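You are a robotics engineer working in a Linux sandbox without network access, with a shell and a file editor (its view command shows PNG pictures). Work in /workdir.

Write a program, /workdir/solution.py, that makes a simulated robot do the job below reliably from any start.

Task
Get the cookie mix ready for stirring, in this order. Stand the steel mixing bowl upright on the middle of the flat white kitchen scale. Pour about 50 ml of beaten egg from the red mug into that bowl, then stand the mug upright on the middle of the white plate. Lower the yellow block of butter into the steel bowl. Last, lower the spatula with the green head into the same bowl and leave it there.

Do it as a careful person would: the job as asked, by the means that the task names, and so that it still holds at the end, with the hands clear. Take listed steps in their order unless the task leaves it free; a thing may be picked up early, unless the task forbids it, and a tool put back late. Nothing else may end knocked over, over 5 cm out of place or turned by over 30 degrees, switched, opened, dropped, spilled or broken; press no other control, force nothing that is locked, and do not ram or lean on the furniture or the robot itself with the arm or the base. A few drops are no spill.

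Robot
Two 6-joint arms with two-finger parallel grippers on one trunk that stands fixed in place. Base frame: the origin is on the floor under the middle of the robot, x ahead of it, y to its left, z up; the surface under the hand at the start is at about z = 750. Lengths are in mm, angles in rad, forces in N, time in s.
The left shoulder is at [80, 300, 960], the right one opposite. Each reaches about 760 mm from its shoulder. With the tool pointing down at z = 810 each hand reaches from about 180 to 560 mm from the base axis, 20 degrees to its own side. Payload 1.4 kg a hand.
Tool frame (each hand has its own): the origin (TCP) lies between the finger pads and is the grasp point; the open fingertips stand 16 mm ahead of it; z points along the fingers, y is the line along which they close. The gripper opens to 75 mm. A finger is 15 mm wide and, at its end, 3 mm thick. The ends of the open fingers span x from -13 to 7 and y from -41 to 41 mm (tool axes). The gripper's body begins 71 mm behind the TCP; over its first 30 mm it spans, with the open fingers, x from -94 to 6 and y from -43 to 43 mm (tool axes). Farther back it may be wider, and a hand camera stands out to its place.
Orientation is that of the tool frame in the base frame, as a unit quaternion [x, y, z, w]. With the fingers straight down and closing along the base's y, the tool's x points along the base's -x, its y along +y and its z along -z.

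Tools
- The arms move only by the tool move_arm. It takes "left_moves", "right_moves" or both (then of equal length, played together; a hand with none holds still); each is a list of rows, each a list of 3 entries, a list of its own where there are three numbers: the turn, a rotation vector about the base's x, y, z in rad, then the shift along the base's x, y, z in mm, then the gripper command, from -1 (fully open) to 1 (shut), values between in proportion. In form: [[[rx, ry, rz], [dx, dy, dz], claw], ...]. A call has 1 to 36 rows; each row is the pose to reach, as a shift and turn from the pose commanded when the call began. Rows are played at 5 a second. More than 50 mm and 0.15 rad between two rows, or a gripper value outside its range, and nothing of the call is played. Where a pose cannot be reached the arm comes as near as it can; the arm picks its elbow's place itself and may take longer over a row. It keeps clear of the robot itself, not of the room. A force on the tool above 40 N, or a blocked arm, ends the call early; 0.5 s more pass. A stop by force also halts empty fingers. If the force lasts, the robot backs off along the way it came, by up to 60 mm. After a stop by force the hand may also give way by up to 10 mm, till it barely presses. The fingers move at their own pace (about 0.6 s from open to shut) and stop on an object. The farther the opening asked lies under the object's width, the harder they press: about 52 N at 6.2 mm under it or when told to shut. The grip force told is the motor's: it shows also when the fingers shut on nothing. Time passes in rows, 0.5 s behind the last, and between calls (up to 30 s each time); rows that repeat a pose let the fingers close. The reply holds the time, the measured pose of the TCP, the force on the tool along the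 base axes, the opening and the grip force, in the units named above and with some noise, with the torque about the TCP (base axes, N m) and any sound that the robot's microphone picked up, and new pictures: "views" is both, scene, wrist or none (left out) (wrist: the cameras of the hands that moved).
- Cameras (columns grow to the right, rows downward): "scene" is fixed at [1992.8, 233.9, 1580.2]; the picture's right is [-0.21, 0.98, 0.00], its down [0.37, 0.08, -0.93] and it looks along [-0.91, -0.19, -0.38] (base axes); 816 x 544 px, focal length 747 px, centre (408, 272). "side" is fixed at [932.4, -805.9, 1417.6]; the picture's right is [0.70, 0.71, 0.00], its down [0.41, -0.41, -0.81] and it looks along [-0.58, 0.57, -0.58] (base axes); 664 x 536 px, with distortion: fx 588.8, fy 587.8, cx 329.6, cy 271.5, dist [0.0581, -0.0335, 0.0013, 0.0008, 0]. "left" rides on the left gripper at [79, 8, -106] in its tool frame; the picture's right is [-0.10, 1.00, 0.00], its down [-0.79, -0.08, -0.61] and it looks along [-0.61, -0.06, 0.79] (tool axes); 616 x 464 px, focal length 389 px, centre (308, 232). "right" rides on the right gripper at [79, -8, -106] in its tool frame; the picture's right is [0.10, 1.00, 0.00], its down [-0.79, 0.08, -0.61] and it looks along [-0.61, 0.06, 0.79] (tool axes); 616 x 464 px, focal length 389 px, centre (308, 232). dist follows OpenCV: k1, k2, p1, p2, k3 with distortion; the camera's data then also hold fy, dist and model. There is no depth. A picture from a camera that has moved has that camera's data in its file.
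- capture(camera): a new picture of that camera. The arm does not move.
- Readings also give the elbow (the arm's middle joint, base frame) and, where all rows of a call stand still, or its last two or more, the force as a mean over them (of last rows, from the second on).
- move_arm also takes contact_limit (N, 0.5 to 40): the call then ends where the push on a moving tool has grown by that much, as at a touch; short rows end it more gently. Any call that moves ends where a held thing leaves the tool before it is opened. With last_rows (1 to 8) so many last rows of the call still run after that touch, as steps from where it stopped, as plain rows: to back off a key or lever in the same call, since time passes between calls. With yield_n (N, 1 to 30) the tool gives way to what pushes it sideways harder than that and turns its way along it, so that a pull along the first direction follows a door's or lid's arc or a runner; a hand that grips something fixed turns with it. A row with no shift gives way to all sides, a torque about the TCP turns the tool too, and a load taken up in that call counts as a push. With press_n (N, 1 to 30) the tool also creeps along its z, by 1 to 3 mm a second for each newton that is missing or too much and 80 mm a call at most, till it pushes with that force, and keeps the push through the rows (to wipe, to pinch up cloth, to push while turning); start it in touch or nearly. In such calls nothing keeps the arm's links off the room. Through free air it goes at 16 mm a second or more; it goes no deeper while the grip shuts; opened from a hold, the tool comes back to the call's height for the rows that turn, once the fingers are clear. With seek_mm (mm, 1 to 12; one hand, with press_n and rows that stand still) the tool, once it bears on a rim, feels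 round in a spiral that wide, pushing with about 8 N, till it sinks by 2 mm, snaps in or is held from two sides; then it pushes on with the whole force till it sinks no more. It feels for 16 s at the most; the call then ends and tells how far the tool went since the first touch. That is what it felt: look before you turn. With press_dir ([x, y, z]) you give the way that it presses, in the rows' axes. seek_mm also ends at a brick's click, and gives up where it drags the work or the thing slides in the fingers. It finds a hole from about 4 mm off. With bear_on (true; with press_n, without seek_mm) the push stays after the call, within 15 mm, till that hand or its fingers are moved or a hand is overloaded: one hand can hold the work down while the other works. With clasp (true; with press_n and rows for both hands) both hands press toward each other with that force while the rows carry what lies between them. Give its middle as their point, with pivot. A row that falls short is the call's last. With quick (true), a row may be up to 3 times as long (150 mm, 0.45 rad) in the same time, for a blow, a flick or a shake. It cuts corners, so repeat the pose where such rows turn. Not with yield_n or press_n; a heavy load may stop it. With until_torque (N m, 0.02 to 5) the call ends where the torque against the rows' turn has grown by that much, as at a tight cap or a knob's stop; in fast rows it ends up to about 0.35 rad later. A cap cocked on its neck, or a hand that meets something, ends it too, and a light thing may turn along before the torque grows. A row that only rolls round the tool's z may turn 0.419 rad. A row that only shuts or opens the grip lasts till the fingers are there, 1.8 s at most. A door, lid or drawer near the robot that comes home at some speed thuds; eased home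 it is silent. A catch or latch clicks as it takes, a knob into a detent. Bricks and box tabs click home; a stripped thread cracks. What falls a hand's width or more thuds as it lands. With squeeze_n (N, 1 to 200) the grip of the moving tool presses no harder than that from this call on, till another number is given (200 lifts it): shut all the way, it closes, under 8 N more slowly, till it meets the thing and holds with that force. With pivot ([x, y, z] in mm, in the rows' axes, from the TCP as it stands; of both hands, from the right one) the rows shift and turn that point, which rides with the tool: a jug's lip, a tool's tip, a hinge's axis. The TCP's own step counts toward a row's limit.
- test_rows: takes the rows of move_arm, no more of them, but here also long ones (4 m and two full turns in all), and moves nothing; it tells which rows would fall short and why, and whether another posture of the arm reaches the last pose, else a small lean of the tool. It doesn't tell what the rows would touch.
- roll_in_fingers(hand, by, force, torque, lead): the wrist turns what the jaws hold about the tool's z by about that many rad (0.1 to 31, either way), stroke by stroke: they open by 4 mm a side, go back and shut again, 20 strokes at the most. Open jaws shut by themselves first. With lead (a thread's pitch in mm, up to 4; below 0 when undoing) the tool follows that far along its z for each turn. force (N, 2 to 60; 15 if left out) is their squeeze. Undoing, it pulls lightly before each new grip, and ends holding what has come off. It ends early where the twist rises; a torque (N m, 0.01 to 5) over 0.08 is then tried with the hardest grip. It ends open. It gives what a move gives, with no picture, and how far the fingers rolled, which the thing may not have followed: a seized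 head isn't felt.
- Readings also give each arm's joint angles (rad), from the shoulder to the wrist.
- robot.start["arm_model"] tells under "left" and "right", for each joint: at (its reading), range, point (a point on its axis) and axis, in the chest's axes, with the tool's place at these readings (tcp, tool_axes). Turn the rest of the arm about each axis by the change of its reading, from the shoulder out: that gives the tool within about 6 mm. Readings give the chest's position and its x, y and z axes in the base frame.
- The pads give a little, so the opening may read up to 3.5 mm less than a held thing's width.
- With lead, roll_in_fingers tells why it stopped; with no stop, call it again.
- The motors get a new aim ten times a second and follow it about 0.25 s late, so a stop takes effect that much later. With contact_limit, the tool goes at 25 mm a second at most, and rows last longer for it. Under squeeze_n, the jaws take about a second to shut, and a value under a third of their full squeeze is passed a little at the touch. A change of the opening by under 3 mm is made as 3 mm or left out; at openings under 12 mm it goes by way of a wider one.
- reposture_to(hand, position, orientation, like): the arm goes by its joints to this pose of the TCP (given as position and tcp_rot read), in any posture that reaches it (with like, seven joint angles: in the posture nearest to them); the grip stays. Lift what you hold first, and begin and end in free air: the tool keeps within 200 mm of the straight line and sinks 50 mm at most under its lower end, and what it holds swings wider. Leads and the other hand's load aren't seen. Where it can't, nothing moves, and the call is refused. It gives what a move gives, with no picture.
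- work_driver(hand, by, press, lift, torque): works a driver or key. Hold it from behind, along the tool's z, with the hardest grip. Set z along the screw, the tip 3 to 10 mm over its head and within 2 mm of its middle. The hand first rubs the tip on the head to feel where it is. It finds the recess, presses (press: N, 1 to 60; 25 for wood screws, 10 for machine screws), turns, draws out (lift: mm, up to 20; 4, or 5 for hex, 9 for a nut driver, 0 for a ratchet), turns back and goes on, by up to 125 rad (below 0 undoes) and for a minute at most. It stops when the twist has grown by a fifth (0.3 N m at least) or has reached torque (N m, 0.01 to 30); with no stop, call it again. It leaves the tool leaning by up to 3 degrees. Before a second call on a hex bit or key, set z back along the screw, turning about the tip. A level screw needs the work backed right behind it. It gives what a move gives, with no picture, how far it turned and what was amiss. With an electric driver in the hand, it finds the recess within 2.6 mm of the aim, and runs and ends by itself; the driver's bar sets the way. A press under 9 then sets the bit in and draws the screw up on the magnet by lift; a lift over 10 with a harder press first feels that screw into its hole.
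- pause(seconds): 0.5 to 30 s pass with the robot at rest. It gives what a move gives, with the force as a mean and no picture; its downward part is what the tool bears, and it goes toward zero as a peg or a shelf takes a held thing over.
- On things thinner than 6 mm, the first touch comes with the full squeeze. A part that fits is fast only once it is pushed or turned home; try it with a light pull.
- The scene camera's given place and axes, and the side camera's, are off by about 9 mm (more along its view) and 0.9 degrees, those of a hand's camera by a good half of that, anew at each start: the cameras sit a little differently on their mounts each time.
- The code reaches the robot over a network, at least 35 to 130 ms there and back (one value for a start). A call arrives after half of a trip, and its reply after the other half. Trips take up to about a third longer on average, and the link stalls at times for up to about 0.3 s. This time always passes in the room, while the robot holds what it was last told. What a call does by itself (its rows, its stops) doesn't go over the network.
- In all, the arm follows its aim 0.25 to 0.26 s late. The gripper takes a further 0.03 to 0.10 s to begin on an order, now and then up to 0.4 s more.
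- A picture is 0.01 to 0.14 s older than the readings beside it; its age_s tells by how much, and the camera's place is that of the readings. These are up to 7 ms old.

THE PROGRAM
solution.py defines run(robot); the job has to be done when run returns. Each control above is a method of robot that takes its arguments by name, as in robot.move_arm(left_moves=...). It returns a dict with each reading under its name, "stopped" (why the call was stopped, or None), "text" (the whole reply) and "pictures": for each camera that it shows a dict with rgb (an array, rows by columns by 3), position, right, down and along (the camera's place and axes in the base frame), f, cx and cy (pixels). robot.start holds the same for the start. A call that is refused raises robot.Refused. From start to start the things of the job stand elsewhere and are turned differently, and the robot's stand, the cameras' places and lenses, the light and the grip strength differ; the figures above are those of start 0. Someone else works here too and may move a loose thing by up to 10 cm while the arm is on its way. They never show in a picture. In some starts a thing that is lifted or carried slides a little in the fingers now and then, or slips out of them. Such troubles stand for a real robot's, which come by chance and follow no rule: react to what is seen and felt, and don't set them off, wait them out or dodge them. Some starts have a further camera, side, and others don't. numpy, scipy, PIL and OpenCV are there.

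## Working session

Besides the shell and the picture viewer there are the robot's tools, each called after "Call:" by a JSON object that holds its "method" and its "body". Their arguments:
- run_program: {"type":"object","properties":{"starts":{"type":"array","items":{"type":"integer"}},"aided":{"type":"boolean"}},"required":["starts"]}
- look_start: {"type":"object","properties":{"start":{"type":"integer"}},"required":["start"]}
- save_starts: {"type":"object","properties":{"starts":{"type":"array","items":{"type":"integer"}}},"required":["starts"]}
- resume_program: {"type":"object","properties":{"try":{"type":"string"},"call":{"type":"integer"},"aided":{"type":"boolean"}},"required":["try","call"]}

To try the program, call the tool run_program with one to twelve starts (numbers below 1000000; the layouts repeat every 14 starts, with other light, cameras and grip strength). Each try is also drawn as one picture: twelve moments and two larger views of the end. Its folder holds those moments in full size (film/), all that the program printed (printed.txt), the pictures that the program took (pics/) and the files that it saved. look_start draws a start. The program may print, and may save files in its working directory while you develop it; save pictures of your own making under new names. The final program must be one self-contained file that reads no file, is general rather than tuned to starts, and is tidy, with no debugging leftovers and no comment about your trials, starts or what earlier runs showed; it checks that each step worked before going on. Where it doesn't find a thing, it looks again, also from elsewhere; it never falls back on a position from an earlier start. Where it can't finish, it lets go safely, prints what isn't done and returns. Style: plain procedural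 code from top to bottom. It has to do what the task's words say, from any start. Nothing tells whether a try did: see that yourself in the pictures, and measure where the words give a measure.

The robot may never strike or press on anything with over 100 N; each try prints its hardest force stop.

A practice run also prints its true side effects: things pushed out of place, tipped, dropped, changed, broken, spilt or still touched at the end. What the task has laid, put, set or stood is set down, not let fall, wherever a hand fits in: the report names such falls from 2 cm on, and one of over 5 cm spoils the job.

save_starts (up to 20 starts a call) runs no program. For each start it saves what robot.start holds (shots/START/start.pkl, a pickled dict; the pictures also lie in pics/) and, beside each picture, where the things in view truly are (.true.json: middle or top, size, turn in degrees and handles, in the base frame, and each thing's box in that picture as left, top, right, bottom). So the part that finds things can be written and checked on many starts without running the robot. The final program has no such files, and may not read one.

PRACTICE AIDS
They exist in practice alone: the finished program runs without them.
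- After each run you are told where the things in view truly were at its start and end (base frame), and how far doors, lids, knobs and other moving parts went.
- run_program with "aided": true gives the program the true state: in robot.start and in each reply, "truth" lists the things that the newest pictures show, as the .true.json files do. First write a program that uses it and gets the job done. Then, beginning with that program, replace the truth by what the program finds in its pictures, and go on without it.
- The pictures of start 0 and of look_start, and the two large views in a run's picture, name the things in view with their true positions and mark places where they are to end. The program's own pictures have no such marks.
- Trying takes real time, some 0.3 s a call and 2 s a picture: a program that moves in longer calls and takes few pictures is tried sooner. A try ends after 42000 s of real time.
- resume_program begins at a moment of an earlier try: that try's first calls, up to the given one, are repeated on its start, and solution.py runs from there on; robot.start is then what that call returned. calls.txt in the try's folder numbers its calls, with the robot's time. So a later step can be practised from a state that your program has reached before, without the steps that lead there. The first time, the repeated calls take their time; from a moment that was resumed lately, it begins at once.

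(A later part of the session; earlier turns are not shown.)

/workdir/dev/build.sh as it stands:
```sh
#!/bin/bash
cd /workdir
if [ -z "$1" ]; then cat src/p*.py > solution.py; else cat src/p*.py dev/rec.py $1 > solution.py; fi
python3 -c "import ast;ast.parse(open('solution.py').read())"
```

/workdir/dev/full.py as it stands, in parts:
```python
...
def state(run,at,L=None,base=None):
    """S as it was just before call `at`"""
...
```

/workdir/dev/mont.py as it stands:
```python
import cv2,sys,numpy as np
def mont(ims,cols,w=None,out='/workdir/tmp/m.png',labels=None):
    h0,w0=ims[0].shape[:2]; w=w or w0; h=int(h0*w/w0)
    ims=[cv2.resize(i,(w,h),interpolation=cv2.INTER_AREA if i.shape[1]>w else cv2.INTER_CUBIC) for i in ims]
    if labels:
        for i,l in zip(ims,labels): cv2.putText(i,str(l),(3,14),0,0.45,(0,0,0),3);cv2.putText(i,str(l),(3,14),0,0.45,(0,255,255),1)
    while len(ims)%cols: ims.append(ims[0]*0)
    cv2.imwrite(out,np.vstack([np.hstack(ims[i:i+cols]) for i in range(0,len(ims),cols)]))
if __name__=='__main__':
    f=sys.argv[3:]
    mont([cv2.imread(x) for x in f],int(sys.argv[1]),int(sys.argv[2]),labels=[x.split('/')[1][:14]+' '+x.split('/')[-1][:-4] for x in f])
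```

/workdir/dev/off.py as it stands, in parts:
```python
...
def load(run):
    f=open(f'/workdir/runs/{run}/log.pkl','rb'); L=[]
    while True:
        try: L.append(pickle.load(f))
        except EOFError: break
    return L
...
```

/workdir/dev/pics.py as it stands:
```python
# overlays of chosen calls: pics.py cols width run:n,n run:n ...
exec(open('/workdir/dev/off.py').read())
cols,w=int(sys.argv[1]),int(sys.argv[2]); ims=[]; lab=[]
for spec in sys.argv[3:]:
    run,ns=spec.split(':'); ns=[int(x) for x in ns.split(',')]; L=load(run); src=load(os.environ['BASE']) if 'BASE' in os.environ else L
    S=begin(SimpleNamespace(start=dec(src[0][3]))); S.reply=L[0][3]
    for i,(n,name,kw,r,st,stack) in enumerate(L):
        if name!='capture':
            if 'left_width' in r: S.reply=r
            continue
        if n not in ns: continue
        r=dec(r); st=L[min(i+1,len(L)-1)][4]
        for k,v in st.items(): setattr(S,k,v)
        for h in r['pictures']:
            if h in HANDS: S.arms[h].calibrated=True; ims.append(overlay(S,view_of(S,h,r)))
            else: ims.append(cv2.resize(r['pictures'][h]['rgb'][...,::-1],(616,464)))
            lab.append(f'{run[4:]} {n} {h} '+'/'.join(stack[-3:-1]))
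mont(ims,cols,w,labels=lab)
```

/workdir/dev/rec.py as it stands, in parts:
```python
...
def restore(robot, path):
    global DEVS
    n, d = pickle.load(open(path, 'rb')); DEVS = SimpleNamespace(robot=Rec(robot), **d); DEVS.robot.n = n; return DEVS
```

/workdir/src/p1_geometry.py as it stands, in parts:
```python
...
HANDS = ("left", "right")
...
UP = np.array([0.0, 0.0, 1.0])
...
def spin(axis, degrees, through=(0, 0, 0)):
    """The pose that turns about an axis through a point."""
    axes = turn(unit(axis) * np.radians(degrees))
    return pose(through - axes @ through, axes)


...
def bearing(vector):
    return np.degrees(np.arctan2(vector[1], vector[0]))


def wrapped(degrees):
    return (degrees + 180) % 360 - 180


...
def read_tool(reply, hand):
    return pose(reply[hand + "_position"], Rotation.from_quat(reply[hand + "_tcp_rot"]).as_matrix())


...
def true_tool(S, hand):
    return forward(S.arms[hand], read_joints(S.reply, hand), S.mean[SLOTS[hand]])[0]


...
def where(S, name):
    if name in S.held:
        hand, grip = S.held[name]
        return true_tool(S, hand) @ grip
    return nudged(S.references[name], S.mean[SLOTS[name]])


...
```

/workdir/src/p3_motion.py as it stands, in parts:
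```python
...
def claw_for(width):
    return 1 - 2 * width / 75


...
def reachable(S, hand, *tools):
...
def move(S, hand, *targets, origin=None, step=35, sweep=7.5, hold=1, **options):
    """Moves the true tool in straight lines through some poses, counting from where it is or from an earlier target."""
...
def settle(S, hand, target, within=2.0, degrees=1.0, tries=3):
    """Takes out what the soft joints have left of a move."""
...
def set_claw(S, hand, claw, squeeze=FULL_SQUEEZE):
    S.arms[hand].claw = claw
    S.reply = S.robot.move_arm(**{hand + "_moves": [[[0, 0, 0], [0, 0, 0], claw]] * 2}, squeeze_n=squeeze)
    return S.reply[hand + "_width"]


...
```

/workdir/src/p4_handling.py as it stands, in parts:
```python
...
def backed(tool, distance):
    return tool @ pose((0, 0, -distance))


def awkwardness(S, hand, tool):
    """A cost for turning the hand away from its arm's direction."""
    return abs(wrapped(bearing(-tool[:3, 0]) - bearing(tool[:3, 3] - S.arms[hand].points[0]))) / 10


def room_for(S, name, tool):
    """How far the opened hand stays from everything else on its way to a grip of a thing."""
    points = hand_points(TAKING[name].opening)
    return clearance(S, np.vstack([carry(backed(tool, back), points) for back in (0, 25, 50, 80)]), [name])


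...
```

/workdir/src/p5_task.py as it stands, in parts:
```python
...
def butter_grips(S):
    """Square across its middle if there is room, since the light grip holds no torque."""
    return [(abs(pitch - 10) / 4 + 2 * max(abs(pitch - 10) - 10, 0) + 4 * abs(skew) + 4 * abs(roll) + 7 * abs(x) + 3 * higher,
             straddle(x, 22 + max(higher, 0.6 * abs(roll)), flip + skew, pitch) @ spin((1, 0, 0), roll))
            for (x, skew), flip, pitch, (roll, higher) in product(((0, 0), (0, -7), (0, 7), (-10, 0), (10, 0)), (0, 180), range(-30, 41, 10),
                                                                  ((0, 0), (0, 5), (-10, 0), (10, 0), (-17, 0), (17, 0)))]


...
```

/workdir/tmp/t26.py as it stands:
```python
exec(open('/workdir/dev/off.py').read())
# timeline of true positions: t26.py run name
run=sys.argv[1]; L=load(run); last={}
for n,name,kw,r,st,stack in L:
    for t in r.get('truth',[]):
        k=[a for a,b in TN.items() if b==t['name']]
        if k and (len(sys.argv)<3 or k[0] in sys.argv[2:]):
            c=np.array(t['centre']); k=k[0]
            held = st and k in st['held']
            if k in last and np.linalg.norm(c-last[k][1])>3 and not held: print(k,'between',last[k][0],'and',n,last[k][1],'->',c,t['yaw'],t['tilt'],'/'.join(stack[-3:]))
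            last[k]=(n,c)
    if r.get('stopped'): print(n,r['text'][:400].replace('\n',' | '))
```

```bash
cd /workdir; cat dev/full.py; cat tmp/t37.py; cat > tmp/t51.py <<'E'
exec(open('/workdir/dev/full.py').read())
for run,at in (('028_start2013',27),('026_start2013',27),('015_start25',None),('015_start11',None)):
    try: L=load(run)
    except Exception as e: print(run,e); continue
    if at is None: at=[n for n,name,kw,r,st,stack in L if 'take' in stack][0]
    S=state(run,at,L); B=where(S,'butter'); R=[]
    print(run,at,'bowl',where(S,'bowl')[:2,3].round(),'butter',B[:2,3].round(),round(bearing(B[:3,0])))
    for c,g in butter_grips(S):
        t=B@g; y=g[:3,1]*np.sign(g[1,1])
        if abs(y[0])>0.05: continue
        room=room_for(S,'butter',t)
        if room>2:
            R.append((round(c+awkwardness(S,'left',t)+3*max(22-room,0)+8*max(13-room,0)),round(room,1),c,g[:3,3].round().tolist(),'skew %.0f roll %.0f'%(np.degrees(y[0]),np.degrees(y[2])),'zdir',g[:3,2].round(2).tolist(),reachable(S,'left',t,backed(t,100))))
    for r in sorted(R)[:9]: print('  ',*r)
E
python3 tmp/t51.py; ls runs | grep -E "start(11|25|1005|1019|2013|109)$"
```

```text
exec(open('/workdir/dev/off.py').read())
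exec(open('/workdir/src/p3_motion.py').read()+open('/workdir/src/p4_handling.py').read()+open('/workdir/src/p5_task.py').read()+open('/workdir/src/p6_run.py').read())
def say(*a): pass
def state(run,at,L=None,base=None):
    """S as it was just before call `at`"""
    L=L or load(run); S=begin(SimpleNamespace(start=dec((base or L)[0][3]))); S.reply=L[0][3]
    for n,name,kw,r,st,stack in L[1:]:
        if n>=at:
            for k,v in st.items(): setattr(S,k,v)
            break
        if name!='capture' and 'left_width' in r: S.reply=r
    for h in HANDS: S.arms[h].calibrated=True
    return S
exec(open('/workdir/dev/full.py').read())
import json
S0=state('012_start8',197)
def locate(*a): pass
def lift(S,n,h): S.sources[n]=where0
def set_down(S,n,p,k): global got; got=p
for k in range(14):
    tr=json.load(open(glob.glob(f'/workdir/shots/{k}/pics/*scene.true.json')[0])); tr=tr if isinstance(tr,list) else tr['things']
    S=S0; S.held={}; S.mean[:]=0; S.references={n:truepose(tr,n) for n in THINGS}
    t0=time.time(); ok=butter_roomy(S); out=[k,ok,round(time.time()-t0,1)]
    if not ok:
        where0=where(S,'butter'); g=best_grip(S,'butter',butter_grips(S)); out+=['first room',round(room_for(S,'butter',where0@g)),g[:3,3].round(),g[:3,1].round(2)]
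        S.held={'butter':('left',inverse(g))}; t0=time.time(); shift_butter(S); S.held={}; S.references['butter']=got
        out+=['shift',(got-where0)[:2,3].round(),round(wrapped(bearing(got[:3,0])-bearing(where0[:3,0]))),round(time.time()-t0,1),butter_roomy(S)]
    later=with_bowl_placed(S); t0=time.time(); g=best_grip(later,'butter',butter_grips(S))
    out+=['| room',round(room_for(later,'butter',where(S,'butter')@g)),'at',g[:3,3].round(),'yaw',round(bearing(-g[:3,0])),'pitch',round(np.degrees(np.arcsin(-g[2,0]))),'roll',round(np.degrees(np.arcsin(g[2,1]))),round(time.time()-t0,1)]
    g=best_grip(later,'mug',mug_grips(S)); out+=['| mug room',round(room_for(later,'mug',where(S,'mug')@g))]
    print(*out)
028_start2013 27 bowl [514. 154.] butter [306. 180.] 150
   23 21.1 2.5 [0.0, 0.0, 22.0] skew 0 roll 0 zdir [0.0, 0.0, -1.0] False
   35 26.1 17.5 [0.0, 0.0, 27.0] skew 0 roll 0 zdir [0.0, 0.0, -1.0] False
   43 25.1 25.0 [0.0, 0.0, 22.0] skew 0 roll 0 zdir [-0.17, 0.0, -0.98] False
   58 25.1 40.0 [0.0, 0.0, 27.0] skew 0 roll 0 zdir [-0.17, 0.0, -0.98] False
   60 15.5 40.0 [0.0, 0.0, 28.0] skew -2 roll -10 zdir [-0.17, -0.17, -0.97] True
   60 22.1 42.5 [0.0, 0.0, 28.0] skew 0 roll 10 zdir [0.0, 0.17, -0.98] False
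   60 29.1 42.5 [0.0, 0.0, 28.0] skew 0 roll -10 zdir [0.0, -0.17, -0.98] False
   83 37.7 65.0 [0.0, 0.0, 28.0] skew 2 roll 10 zdir [-0.17, 0.17, -0.97] False
   88 26.2 70.5 [0.0, 0.0, 32.0] skew 0 roll -17 zdir [0.0, -0.29, -0.96] False
026_start2013 27 bowl [515. 155.] butter [306. 180.] 150
   23 21.0 2.5 [0.0, 0.0, 22.0] skew 0 roll 0 zdir [0.0, 0.0, -1.0] False
   35 26.0 17.5 [0.0, 0.0, 27.0] skew 0 roll 0 zdir [0.0, 0.0, -1.0] False
   43 25.2 25.0 [0.0, 0.0, 22.0] skew 0 roll 0 zdir [-0.17, 0.0, -0.98] False
   58 25.2 40.0 [0.0, 0.0, 27.0] skew 0 roll 0 zdir [-0.17, 0.0, -0.98] False
   60 15.5 40.0 [0.0, 0.0, 28.0] skew -2 roll -10 zdir [-0.17, -0.17, -0.97] True
   60 22.0 42.5 [0.0, 0.0, 28.0] skew 0 roll 10 zdir [0.0, 0.17, -0.98] False
   60 29.1 42.5 [0.0, 0.0, 28.0] skew 0 roll -10 zdir [0.0, -0.17, -0.98] False
   83 37.8 65.0 [0.0, 0.0, 28.0] skew 2 roll 10 zdir [-0.17, 0.17, -0.97] False
   88 26.3 70.5 [0.0, 0.0, 32.0] skew 0 roll -17 zdir [0.0, -0.29, -0.96] False
015_start25 52 bowl [515. 154.] butter [306. 180.] 150
   23 21.1 2.5 [0.0, 0.0, 22.0] skew 0 roll 0 zdir [0.0, 0.0, -1.0] False
   35 26.1 17.5 [0.0, 0.0, 27.0] skew 0 roll 0 zdir [0.0, 0.0, -1.0] False
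   43 25.1 25.0 [0.0, 0.0, 22.0] skew 0 roll 0 zdir [-0.17, 0.0, -0.98] False
   58 25.1 40.0 [0.0, 0.0, 27.0] skew 0 roll 0 zdir [-0.17, 0.0, -0.98] False
   60 15.6 40.0 [0.0, 0.0, 28.0] skew -2 roll -10 zdir [-0.17, -0.17, -0.97] True
   60 22.1 42.5 [0.0, 0.0, 28.0] skew 0 roll 10 zdir [0.0, 0.17, -0.98] False
   60 29.1 42.5 [0.0, 0.0, 28.0] skew 0 roll -10 zdir [0.0, -0.17, -0.98] False
   83 37.8 65.0 [0.0, 0.0, 28.0] skew 2 roll 10 zdir [-0.17, 0.17, -0.97] False
   88 26.1 70.5 [0.0, 0.0, 32.0] skew 0 roll -17 zdir [0.0, -0.29, -0.96] False
015_start11 [Errno 2] No such file or directory: '/workdir/runs/015_start11/log.pkl'
013_start11
015_start25
024_start25
026_start2013
027_start25
028_start2013
```

```bash
cd /workdir; python3 dev/pics.py 3 500 028_start2013:26,28,30,41,43,46
```

```text
(no output)
```

View /workdir/tmp/m.png

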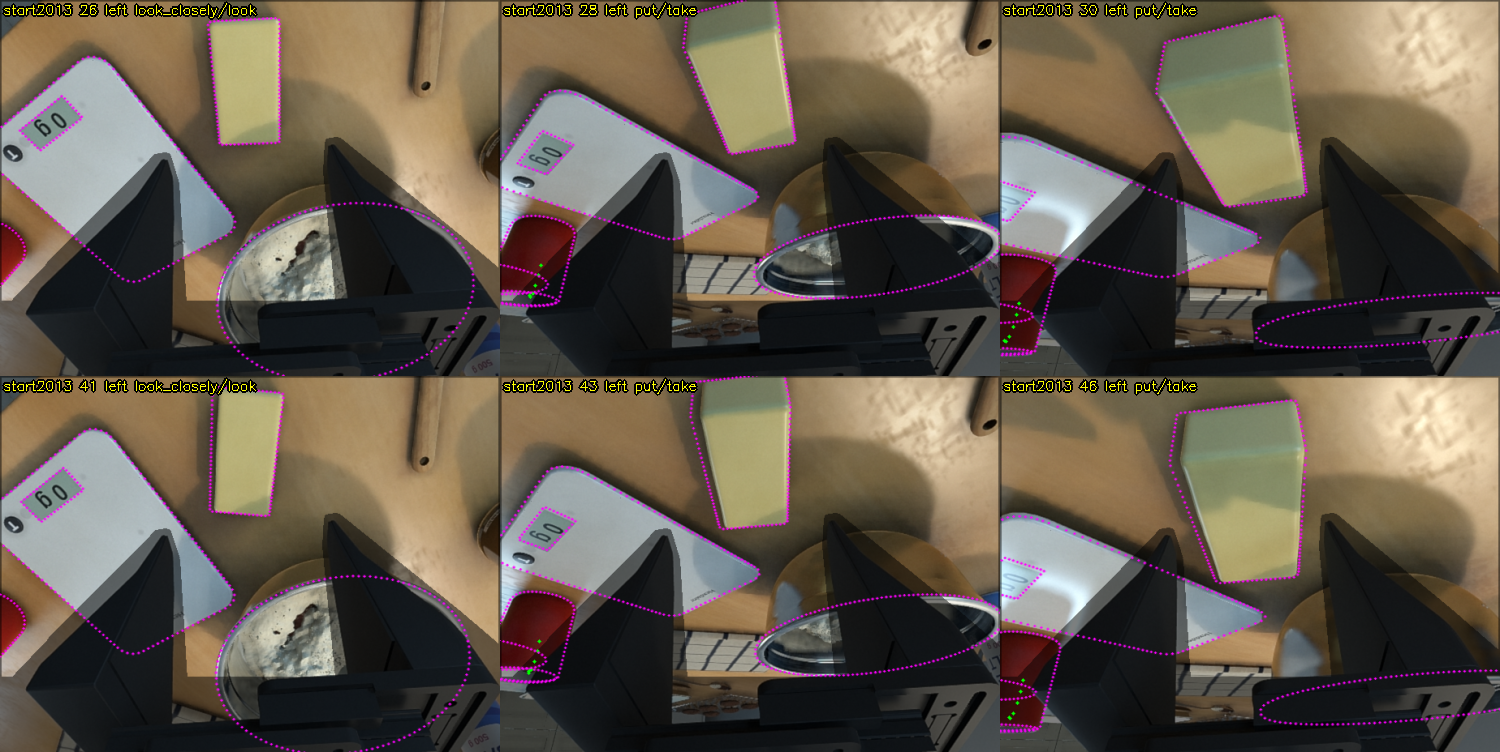

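```bash
cd /workdir; sed -n 30,38p runs/028_start2013/calls.txt | cut -c1-150; cat > tmp/mkck.py <<'E'
# mkck.py run call out : checkpoint as after `call`
exec(open('/workdir/dev/full.py').read())
run,n,out=sys.argv[1],int(sys.argv[2]),sys.argv[3]
S=state(run,n+1); S.cover=S.cover.astype(float)
for h in HANDS:
    S.arms[h].command=read_tool(S.reply,h); S.arms[h].claw=claw_for(min(75,S.reply[h+'_width']))
d=dict(vars(S)); d.pop('robot'); pickle.dump((n,d),open(out,'wb'))
E
python3 tmp/mkck.py 028_start2013 33 tmp/ck_skew.pkl
cat > tmp/body_s.py <<'E'
def run(robot):
    S = restore(robot, '/workdir/tmp/ck_skew.pkl'); h = 'left'
    def show(t):
        b = [x for x in S.reply.get('truth', []) if x['name'] == 'butter']
        print(t, S.reply['left_width'], S.reply['left_grasp_force'], b and (b[0]['centre'], b[0]['yaw']), S.reply['stopped'])
    def measure():
        set_claw(S, h, claw_for(68))
        b = [x for x in S.reply.get('truth', []) if x['name'] == 'butter'][0]
        tool = true_tool(S, h); skew = wrapped(b['yaw'] - 180 - bearing(-tool[:3, 0]))
        move(S, h, spin(UP, skew, tool[:3, 3]) @ tool); settle(S, h, spin(UP, skew, tool[:3, 3]) @ tool, degrees=0.7)
        for w in (55.5, 52.4):
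            set_claw(S, h, claw_for(w), 6); show(f'measure {w}')
        set_claw(S, h, claw_for(68))
        move(S, h, tool); settle(S, h, tool, degrees=0.7)
    for w in (61.8, 58.7, 55.6):
        set_claw(S, h, claw_for(w), 6); show(w)
    S.reply = S.robot.pause(seconds=2); show('pause')
    measure()
    for w in (61.8, 58.7, 55.6, 52.5):
        set_claw(S, h, claw_for(w), 6); show(w)
    S.reply = S.robot.pause(seconds=2); show('pause')
    measure()
E
dev/build.sh tmp/body_s.py
```

```text
30 50.0 s capture
31 52.7 s move_arm
32 53.6 s move_arm
33 54.6 s move_arm
34 56.5 s move_arm
35 58.9 s move_arm
36 59.8 s move_arm
37 61.0 s move_arm
38 62.9 s move_arm
```

Call:
{"method": "resume_program", "body": {"try": "028_start2013", "call": 33, "aided": true}}

```text
start 2013: the program ran to its end; ended at 82 s after 22 calls; force stops 0; side effects: butter broken; picture: runs/029_start2013/film.png
truly, at the start (base frame, mm): steel mixing bowl middle [520.0, 150.0, 801.0], turned -90.0 degrees; kitchen scale pan top [348.0, 0.0, 768.0], turned -90.0 degrees; mug middle [314.0, -207.0, 797.0], turned -69.0 degrees; side plate middle [291.0, -425.0, 761.0], turned -73.0 degrees; butter middle [314.0, 177.0, 768.0], turned 150.0 degrees; silicone spatula middle [288.0, 361.0, 756.0], turned 156.0 degrees; lid middle [520.0, 370.0, 853.0], turned -80.0 degrees; choc spread jar middle [520.0, 370.0, 805.0], turned -80.0 degrees; checked tea towel middle [629.0, -207.0, 752.0], its own corners [[570.0, -395.0, 751.0], [569.0, -394.0, 753.0], [824.0, -235.0, 753.0], [825.0, -236.0, 751.0]], 51% lying open; kitchen scale tare button middle [244.0, -55.0, 769.0], slid to -0.0 (shut 0.0, open 2.0); kitchen scale middle [330.0, 0.0, 759.0], turned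 -90.0 degrees; wooden spoon middle [630.0, -475.0, 758.0], turned 2.0 degrees; teaspoon middle [300.0, 650.0, 757.0], turned -90.0 degrees; salt drum lid middle [764.0, 255.0, 928.0], turned -65.0 degrees; salt drum middle [764.0, 255.0, 840.0], turned -65.0 degrees; tablespoon middle [760.0, -406.0, 754.0], turned -174.0 degrees
truly, at the end (base frame, mm): steel mixing bowl middle [520.0, 150.0, 801.0], turned -90.0 degrees; kitchen scale pan top [348.0, 0.0, 768.0], turned -90.0 degrees; mug middle [314.0, -207.0, 797.0], turned -69.0 degrees; side plate middle [291.0, -425.0, 761.0], turned -73.0 degrees; butter middle [314.0, 177.0, 768.0], turned 146.0 degrees; silicone spatula middle [288.0, 361.0, 756.0], turned 156.0 degrees; kitchen scale middle [330.0, 0.0, 759.0], turned -90.0 degrees; kitchen scale tare button middle [244.0, -55.0, 769.0], slid to -0.0 (shut 0.0, open 2.0); choc spread jar middle [520.0, 370.0, 805.0], turned -80.0 degrees; lid middle [520.0, 370.0, 853.0], turned -80.0 degrees; wooden spoon middle [630.0, -475.0, 758.0], turned 2.0 degrees
truly, parts that move: kitchen scale tare button slides from 0 (shut) to 2 (open) mm: -0 at the start, -0 to -0 on the way, -0 at the end; dial turns from 0 (shut) to 355 (open) degrees: 0 at the start, 0 to 0 on the way, 0 at the end
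61.8 61.9 0.0 ([314.0, 177.0, 768.0], 150.0) None
58.7 59.0 0.1 ([314.0, 176.0, 768.0], 149.0) None
55.6 55.6 3.9 ([314.0, 176.0, 768.0], 148.0) stopped in row 2 (left hand): the held thing left the tool; the commanded pose is now the measured one
pause 55.6 3.5 ([314.0, 176.0, 768.0], 148.0) None
measure 55.5 54.7 1.4 ([314.0, 177.0, 768.0], 148.0) None
measure 52.4 52.0 0.1 ([314.0, 177.0, 768.0], 147.0) stopped in row 2 (left hand): the held thing left the tool; the commanded pose is now the measured one
61.8 62.1 0.1 ([314.0, 177.0, 768.0], 147.0) None
58.7 59.0 0.0 ([314.0, 177.0, 768.0], 147.0) None
55.6 55.1 0.1 ([314.0, 177.0, 768.0], 147.0) None
52.5 51.5 2.2 ([314.0, 177.0, 768.0], 146.0) None
pause 51.5 1.7 ([314.0, 177.0, 768.0], 146.0) None
measure 55.5 55.4 0.0 ([314.0, 177.0, 768.0], 146.0) None
measure 52.4 51.5 0.7 ([314.0, 177.0, 768.0], 146.0) None
```

```bash
cd /workdir; grep -n "INJECT\|slide_bowl\|TRUE\|SLIP\|close_in/move\|release/" runs/028_start2006/out.txt | cut -c1-170 | sed -n 1,48p; python3 tmp/t26.py 028_start2006 bowl scale | cut -c1-170 | head -30
```

```text
36:  #29 take/close_in/move l 9 t 47.1 [461.5, 260.2, 830.9] F [-0.4, 0.3, 1.7] w 41.9 0.3 
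41:INJECT slip bowl
46:  #38 put/release/unload l 2 t 60.7 [501.1, 252.1, 932.1] F [-3.5, 0.8, 1.1] w 0.0 37.8 
47:  #39 put/release/set_claw l 2 t 62.0 [501.2, 252.6, 931.8] F [-0.7, 0.6, 1.1] w 41.9 0.0 
48:  #40 release/withdraw/move l 7 t 64.0 [461.6, 257.8, 986.4] F [1.2, -0.8, -1.3] w 41.9 0.1 
57:  #50 take/close_in/move l 9 t 82.7 [471.4, 264.8, 835.9] F [-1.5, 0.5, 1.1] w 41.9 0.0 
68:   TRUE bowl [583.0, 253.0, 835.0] yaw -80.0 tilt 1 [783.0, 887.0]
74:   TRUE bowl [394.0, 100.0, 839.0] yaw -105.0 tilt 0 [788.0, 891.0]
75:INJECT offset bowl
80:  #73 set_down/release/unload l 9 t 113.0 [319.2, 126.5, 850.4] F [-2.6, 1.6, 4.3] w 10.2 52.5 
81:  #74 set_down/release/set_claw l 2 t 115.0 [319.5, 127.4, 850.6] F [0.8, -0.2, -0.3] w 42.2 0.0 
82:  #75 release/withdraw/move l 7 t 116.9 [292.8, 141.1, 911.8] F [-0.1, -0.3, -2.6] w 42.2 0.1 
90:  #84 take/close_in/move l 9 t 134.2 [326.1, 138.4, 851.6] F [0.8, 0.3, 2.2] w 41.9 0.0 
92:  #86 deliver_bowl/slide_bowl/move l 9 t 137.8 [311.6, 154.9, 851.7] F [3.7, -3.5, 0.4] w 9.4 52.2 
93:  #87 slide_bowl/settle/move l 2 t 138.8 [308.2, 156.7, 852.0] F [3.0, -2.4, -0.6] w 9.4 52.5 
94:  #88 slide_bowl/settle/move l 2 t 139.7 [303.8, 159.4, 852.0] F [0.3, -3.3, 0.4] w 9.6 51.8 
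95:  #89 slide_bowl/release/unload l 5 t 141.3 [304.1, 159.3, 851.9] F [-2.2, -1.1, 1.4] w 9.4 52.2 
96:  #90 slide_bowl/release/set_claw l 2 t 142.4 [304.1, 159.3, 851.6] F [0.7, 0.1, 2.1] w 41.4 0.1 
97:  #91 release/withdraw/move l 7 t 144.4 [281.0, 173.8, 916.5] F [0.1, -0.8, -2.0] w 41.4 0.1 
103:  #98 take/close_in/move l 9 t 157.1 [307.6, 167.8, 851.5] F [-0.7, 0.5, 2.2] w 41.4 0.1 
105:  #100 deliver_bowl/slide_bowl/move l 5 t 159.8 [307.4, 159.5, 851.2] F [4.8, -0.4, 0.3] w 10.2 52.2 
106:  #101 slide_bowl/settle/move l 2 t 160.8 [303.8, 159.4, 851.2] F [2.9, -0.5, -0.6] w 10.2 51.9 
107:  #102 slide_bowl/settle/move l 2 t 161.8 [303.5, 159.0, 851.5] F [-0.2, 0.0, -0.7] w 10.2 51.7 
108:  #103 slide_bowl/settle/move l 2 t 162.7 [302.9, 159.2, 852.2] F [0.1, -0.1, -0.9] w 10.2 51.0 
109:  #104 slide_bowl/release/unload l 5 t 164.3 [303.1, 159.8, 851.1] F [2.5, -0.4, 3.1] w 10.2 51.7 
110:  #105 slide_bowl/release/set_claw l 2 t 165.5 [302.2, 160.1, 850.4] F [0.7, -0.5, 1.2] w 42.2 0.2 
111:  #106 release/withdraw/move l 7 t 167.4 [276.5, 171.2, 916.0] F [-0.6, -1.3, -1.4] w 42.2 0.0 
118:  #114 take/close_in/move l 9 t 181.1 [306.9, 167.8, 853.0] F [0.5, 1.0, 0.7] w 41.9 0.0 
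121:  #117 deliver_bowl/slide_bowl/move l 7 t 185.4 [303.7, 158.5, 851.0] F [4.8, 2.0, 1.9] w 9.9 52.3 
122:  #118 slide_bowl/settle/move l 2 t 186.4 [300.7, 155.6, 851.1] F [4.1, 2.4, -0.4] w 9.9 51.6 
123:  #119 slide_bowl/settle/move l 2 t 187.3 [298.7, 154.2, 851.1] F [2.6, 1.4, -1.4] w 9.9 52.0 
124:  #120 slide_bowl/settle/move l 2 t 188.3 [297.7, 153.5, 851.1] F [3.8, 1.3, -0.5] w 9.9 51.5 
125:  #121 slide_bowl/release/unload l 5 t 189.9 [298.2, 154.3, 850.8] F [0.0, 0.5, 2.0] w 9.9 52.1 
126:  #122 slide_bowl/release/set_claw l 2 t 191.0 [298.3, 154.4, 850.8] F [-0.5, 0.0, 0.9] w 41.9 0.0 
127:  #123 release/withdraw/move l 7 t 193.0 [273.0, 165.8, 915.7] F [1.0, 0.1, -2.5] w 41.9 0.0 
134:  #131 take/close_in/move l 9 t 206.7 [304.1, 165.9, 852.3] F [-0.1, 0.9, 2.0] w 41.9 0.1 
136:  #133 deliver_bowl/slide_bowl/move l 5 t 209.6 [304.8, 158.3, 851.4] F [4.1, 0.5, 0.0] w 9.9 51.8 
137:  #134 slide_bowl/settle/move l 2 t 210.6 [302.7, 157.2, 851.3] F [5.0, 0.8, 1.3] w 9.9 52.1 
138:  #135 slide_bowl/settle/move l 2 t 211.5 [302.5, 157.1, 851.3] F [3.0, 0.1, -1.0] w 9.9 52.4 
139:  #136 slide_bowl/settle/move l 2 t 212.5 [302.4, 157.1, 851.4] F [3.6, -0.5, -1.6] w 9.9 52.0 
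140:  #137 slide_bowl/release/unload l 2 t 213.5 [302.9, 157.2, 851.1] F [-2.6, 1.3, 1.6] w 9.9 52.3 
141:  #138 slide_bowl/release/set_claw l 2 t 214.6 [302.9, 157.3, 851.1] F [-0.6, 2.4, 0.1] w 41.9 0.1 
142:  #139 release/withdraw/move l 7 t 216.6 [278.3, 170.3, 915.5] F [-0.2, -2.1, -2.0] w 41.9 0.1 
149:  #147 take/close_in/move l 9 t 230.3 [306.5, 168.3, 851.9] F [-0.7, 1.6, 0.8] w 41.9 0.1 
151:  #149 deliver_bowl/slide_bowl/move l 6 t 233.3 [304.7, 157.5, 852.4] F [4.1, 0.2, 1.6] w 10.4 52.2 
152:  #150 slide_bowl/settle/move l 2 t 234.2 [304.0, 156.7, 852.6] F [5.1, 2.4, 0.9] w 10.4 52.2 
153:  #151 slide_bowl/settle/move l 2 t 235.2 [301.8, 155.2, 852.7] F [3.3, 3.4, -1.3] w 10.4 52.2 
154:  #152 slide_bowl/settle/move l 2 t 236.2 [299.6, 154.1, 852.9] F [4.0, 2.9, -0.4] w 10.4 52.2 
bowl between 29 and 30 [570. 250. 801.] -> [573. 251. 801.] -86.0 0 put/take/set_claw
bowl between 51 and 52 [576. 254. 801.] -> [579. 257. 802.] -82.0 1 put/take/set_claw
bowl between 84 and 85 [414.  82. 819.] -> [421.  88. 819.] -100.0 0 put/take/set_claw
bowl between 98 and 99 [398. 113. 819.] -> [404. 118. 820.] -93.0 2 put/take/set_claw
bowl between 115 and 116 [399. 118. 819.] -> [403. 122. 819.] -88.0 1 put/take/set_claw
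bowl between 131 and 132 [394. 113. 819.] -> [402. 118. 819.] -81.0 1 put/take/set_claw
bowl between 147 and 148 [400. 117. 819.] -> [404. 121. 820.] -74.0 1 put/take/set_claw
bowl between 164 and 165 [397. 115. 819.] -> [403. 120. 819.] -68.0 0 put/take/set_claw
```

```bash
cd /workdir; for r in runs/026_* runs/028_start2011; do echo $r; grep -E "pinch_softly|lower_in/|lift/move|set_down/set_down|<lambda>/lower_in" $r/out.txt | awk '{for(i=1;i<=NF;i++) if($i=="w" && $(i+1)>44 && $(i+1)<60) printf "%s:%s/%s ", substr($2,index($2,"/")+1,5), $(i+1), $(i+2)} END {print ""}'; done; grep -v "^ " runs/027_start25/printed.txt | head -20 | cut -c1-150
```

```text
runs/026_start2003
pinch:51.8/7.7 lift/:51.8/7.3 pinch:51.8/7.4 lift/:51.8/7.1 lower:51.8/7.2 set_d:51.8/6.7 set_d:51.8/6.9 
runs/026_start2005
pinch:51.8/7.6 lift/:51.8/7.3 lower:51.8/7.0 set_d:51.8/7.4 set_d:51.8/7.0 
runs/026_start2009
pinch:52.0/6.9 lift/:52.0/7.1 lower:52.0/7.1 lower:52.0/7.2 set_d:52.0/6.9 set_d:52.0/7.2 
runs/026_start2011

runs/026_start2012
pinch:51.8/7.3 lift/:51.8/6.9 lower:51.8/6.7 lower:51.8/6.3 set_d:51.8/6.8 set_d:51.8/6.3 
runs/026_start2013
pinch:52.9/0.0 pinch:50.0/1.6 pinch:48.4/5.0 lift/:48.2/5.1 pinch:52.7/0.5 pinch:51.7/0.1 pinch:49.1/2.2 pinch:47.7/6.8 lift/:47.7/7.4 lower:47.7/7.2 set_d:47.7/7.0 set_d:47.7/7.1 
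runs/028_start2011
pinch:52.0/7.7 lift/:52.0/6.9 set_d:52.0/7.9 set_d:52.0/7.9 set_d:52.0/7.1 pinch:51.3/10.8 lift/:51.3/10.4 lower:51.3/10.4 lower:51.3/11.0 set_d:51.3/11.1 set_d:51.3/10.7 
55.9/6.6 in 2s up 52.2/6.1 [307.0, 180.0, 773.0] tilt 9 STOP | down [306.0, 178.0, 768.0] tilt 0 [-1.  0. -0.]
56.1/6.2 in 2s up 52.4/6.1 [303.0, 181.0, 773.0] tilt 9 STOP | down [302.0, 179.0, 768.0] tilt 0 [ 0. -0. -2.]
57.0/5.4 in 2s up 53.1/4.2 [299.0, 183.0, 780.0] tilt 14  | down [303.0, 179.0, 768.0] tilt 0 [ 6. -1.  6.]
55.4/6.5 in 2s up 53.3/4.3 [298.0, 183.0, 771.0] tilt 8 STOP | down [298.0, 182.0, 768.0] tilt 0 [ 1. -1. -1.]
57.3/4.9 in 2s up 52.9/4.6 [295.0, 186.0, 773.0] tilt 10 STOP | down [294.0, 184.0, 768.0] tilt 0 [-1.  1. -1.]
56.1/7.3 in 2s up 52.1/7.8 [291.0, 187.0, 774.0] tilt 10 STOP | down [291.0, 185.0, 768.0] tilt 0 [-1. -0. -0.]
57.1/4.7 in 2s up 52.9/4.0 [290.0, 189.0, 774.0] tilt 11 STOP | down [289.0, 186.0, 768.0] tilt 0 [ 0.  0. -1.]
55.9/10.1 in 2s up 51.8/8.6 [288.0, 190.0, 775.0] tilt 11 STOP | down [288.0, 188.0, 768.0] tilt 0 [-1.  0.  3.]
58.0/4.9 in 2s up 52.1/7.9 [289.0, 191.0, 775.0] tilt 11 STOP | down [289.0, 188.0, 768.0] tilt 0 [-1.  0. -2.]
```

```bash
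cd /workdir; cat > tmp/t52.py <<'E'
exec(open('/workdir/dev/off.py').read())
import collections
R=collections.defaultdict(list)
for d in sorted(glob.glob('runs/02*')):
    run=d.split('/')[1]
    try: L=load(run)
    except Exception as e: continue
    prev=None
    for n,name,kw,r,st,stack in L:
        if name=='move_arm' and 'left_moves' in kw:
            ask=(1-kw['left_moves'][-1][2])*37.5
            if kw.get('squeeze_n',99)<8 and 45<ask<63 and prev: R[run].append((round(prev),round(ask,1),r['left_width'],r['left_grasp_force']))
            prev=r['left_width']
A=np.array([x for v in R.values() for x in v]); print(len(A))
for lo,hi in ((55,66),(66,70),(70,76)):
    B=A[(A[:,0]>=lo)&(A[:,0]<hi)&(A[:,1]>=52)]
    if len(B): print(lo,hi,len(B),np.percentile(B[:,2]-B[:,1],[0,5,25,50,75,95,100]).round(1), 'force',np.percentile(B[:,3],[50,75,90,100]))
for run,v in R.items():
    v=np.array(v); B=v[(v[:,1]>=52)&(v[:,1]<54)]
    if len(B)>3: print(run,len(B),sorted(set(map(tuple,B[:,:2].tolist())))[:4],np.sort(B[:,2]-B[:,1]).round(1)[::max(1,len(B)//14)])
E
python3 tmp/t52.py
```

```text
34
55 66 7 [-1.  -1.  -0.7 -0.4  0.1  0.3  0.3] force [0.1  1.45 2.88 3.9 ]
66 70 5 [-0.8 -0.7 -0.3 -0.1  0.3  0.5  0.6] force [0.1  0.8  1.16 1.4 ]
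70 76 12 [-1.2 -0.9 -0.7 -0.5  0.6  1.7  1.9] force [ 7.1   7.62  7.7  10.8 ]
028_start2013 5 [(68.0, 52.1), (68.0, 52.3), (72.0, 52.5)] [-0.3  0.6  1.3  1.5  1.9]
```

```bash
cd /workdir; cat > tmp/body_s.py <<'E'
def run(robot):
    S = restore(robot, '/workdir/tmp/ck_skew.pkl'); h = 'left'
    move(S, h, backed(true_tool(S, h), 70))
    rng = np.random.default_rng(0)
    for back, sq in ((15, 6), (7, 6), (3.5, 6), (3.5, 200), (7, 200)):
        out = []; ups = []
        for k in range(16):
            w = 52 + 2 * rng.random()
            u = set_claw(S, h, claw_for(w + back)); ups.append(u - w - back)
            out.append(set_claw(S, h, claw_for(w), sq) - w)
        print(back, sq, np.round(out, 1).tolist(), 'sd %.2f' % np.std(out), 'up sd %.2f' % np.std(ups))
E
dev/build.sh tmp/body_s.py
```

```text
(no output)
```

Call:
{"method": "resume_program", "body": {"try": "028_start2013", "call": 33, "aided": false}}

```text
start 2013: the program ran to its end; ended at 237 s after 161 calls; force stops 0; side effects: none; picture: runs/030_start2013/film.png
truly, at the start (base frame, mm): steel mixing bowl middle [520.0, 150.0, 801.0], turned -90.0 degrees; kitchen scale pan top [348.0, 0.0, 768.0], turned -90.0 degrees; mug middle [314.0, -207.0, 797.0], turned -69.0 degrees; side plate middle [291.0, -425.0, 761.0], turned -73.0 degrees; butter middle [314.0, 177.0, 768.0], turned 150.0 degrees; silicone spatula middle [288.0, 361.0, 756.0], turned 156.0 degrees; lid middle [520.0, 370.0, 853.0], turned -80.0 degrees; choc spread jar middle [520.0, 370.0, 805.0], turned -80.0 degrees; checked tea towel middle [629.0, -207.0, 752.0], its own corners [[570.0, -395.0, 751.0], [569.0, -394.0, 753.0], [824.0, -235.0, 753.0], [825.0, -236.0, 751.0]], 51%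 lying open; kitchen scale tare button middle [244.0, -55.0, 769.0], slid to -0.0 (shut 0.0, open 2.0); kitchen scale middle [330.0, 0.0, 759.0], turned -90.0 degrees; wooden spoon middle [630.0, -475.0, 758.0], turned 2.0 degrees; teaspoon middle [300.0, 650.0, 757.0], turned -90.0 degrees; salt drum lid middle [764.0, 255.0, 928.0], turned -65.0 degrees; salt drum middle [764.0, 255.0, 840.0], turned -65.0 degrees; tablespoon middle [760.0, -406.0, 754.0], turned -174.0 degrees
truly, at the end (base frame, mm): steel mixing bowl middle [520.0, 150.0, 801.0], turned -90.0 degrees; kitchen scale pan top [348.0, 0.0, 768.0], turned -90.0 degrees; mug middle [314.0, -207.0, 797.0], turned -69.0 degrees; side plate middle [291.0, -425.0, 761.0], turned -73.0 degrees; butter middle [314.0, 177.0, 768.0], turned 150.0 degrees; silicone spatula middle [288.0, 361.0, 756.0], turned 156.0 degrees; kitchen scale middle [330.0, 0.0, 759.0], turned -90.0 degrees; kitchen scale tare button middle [244.0, -55.0, 769.0], slid to -0.0 (shut 0.0, open 2.0); lid middle [520.0, 370.0, 853.0], turned -80.0 degrees; choc spread jar middle [520.0, 370.0, 805.0], turned -80.0 degrees; wooden spoon middle [630.0, -475.0, 758.0], turned 2.0 degrees; teaspoon middle [300.0, 650.0, 757.0], turned -90.0 degrees
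truly, parts that move: kitchen scale tare button slides from 0 (shut) to 2 (open) mm: -0 at the start, -0 to -0 on the way, -0 at the end
15 6 [-1.3, -0.5, -1.2, -1.1, 0.4, -0.9, -1.2, -1.5, -1.1, -1.0, -0.7, -1.1, -0.8, -0.1, -1.5, -1.5] sd 0.49 up sd 0.26
7 6 [0.3, -0.2, 0.3, 0.1, -0.1, -0.2, -0.4, 0.7, -0.3, 0.1, 0.0, 0.0, -0.5, -0.4, -0.5, 0.1] sd 0.32 up sd 0.26
3.5 6 [-0.3, -0.5, -0.2, -0.6, -1.0, -0.9, -1.0, -0.7, 0.9, 0.3, -0.3, -0.7, -0.8, -0.9, -0.5, -0.3] sd 0.47 up sd 0.37
3.5 200 [-0.2, 0.3, 0.4, -0.5, 0.2, -1.2, 0.2, -0.3, -0.0, 0.4, -0.5, -0.1, 0.1, -0.4, -0.2, -0.3] sd 0.41 up sd 0.61
7 200 [0.3, -0.4, -0.4, 0.1, 0.2, -0.2, -0.4, 0.1, 0.0, 0.1, -0.1, 0.0, -0.3, 0.0, 0.1, -0.0] sd 0.22 up sd 0.22
```

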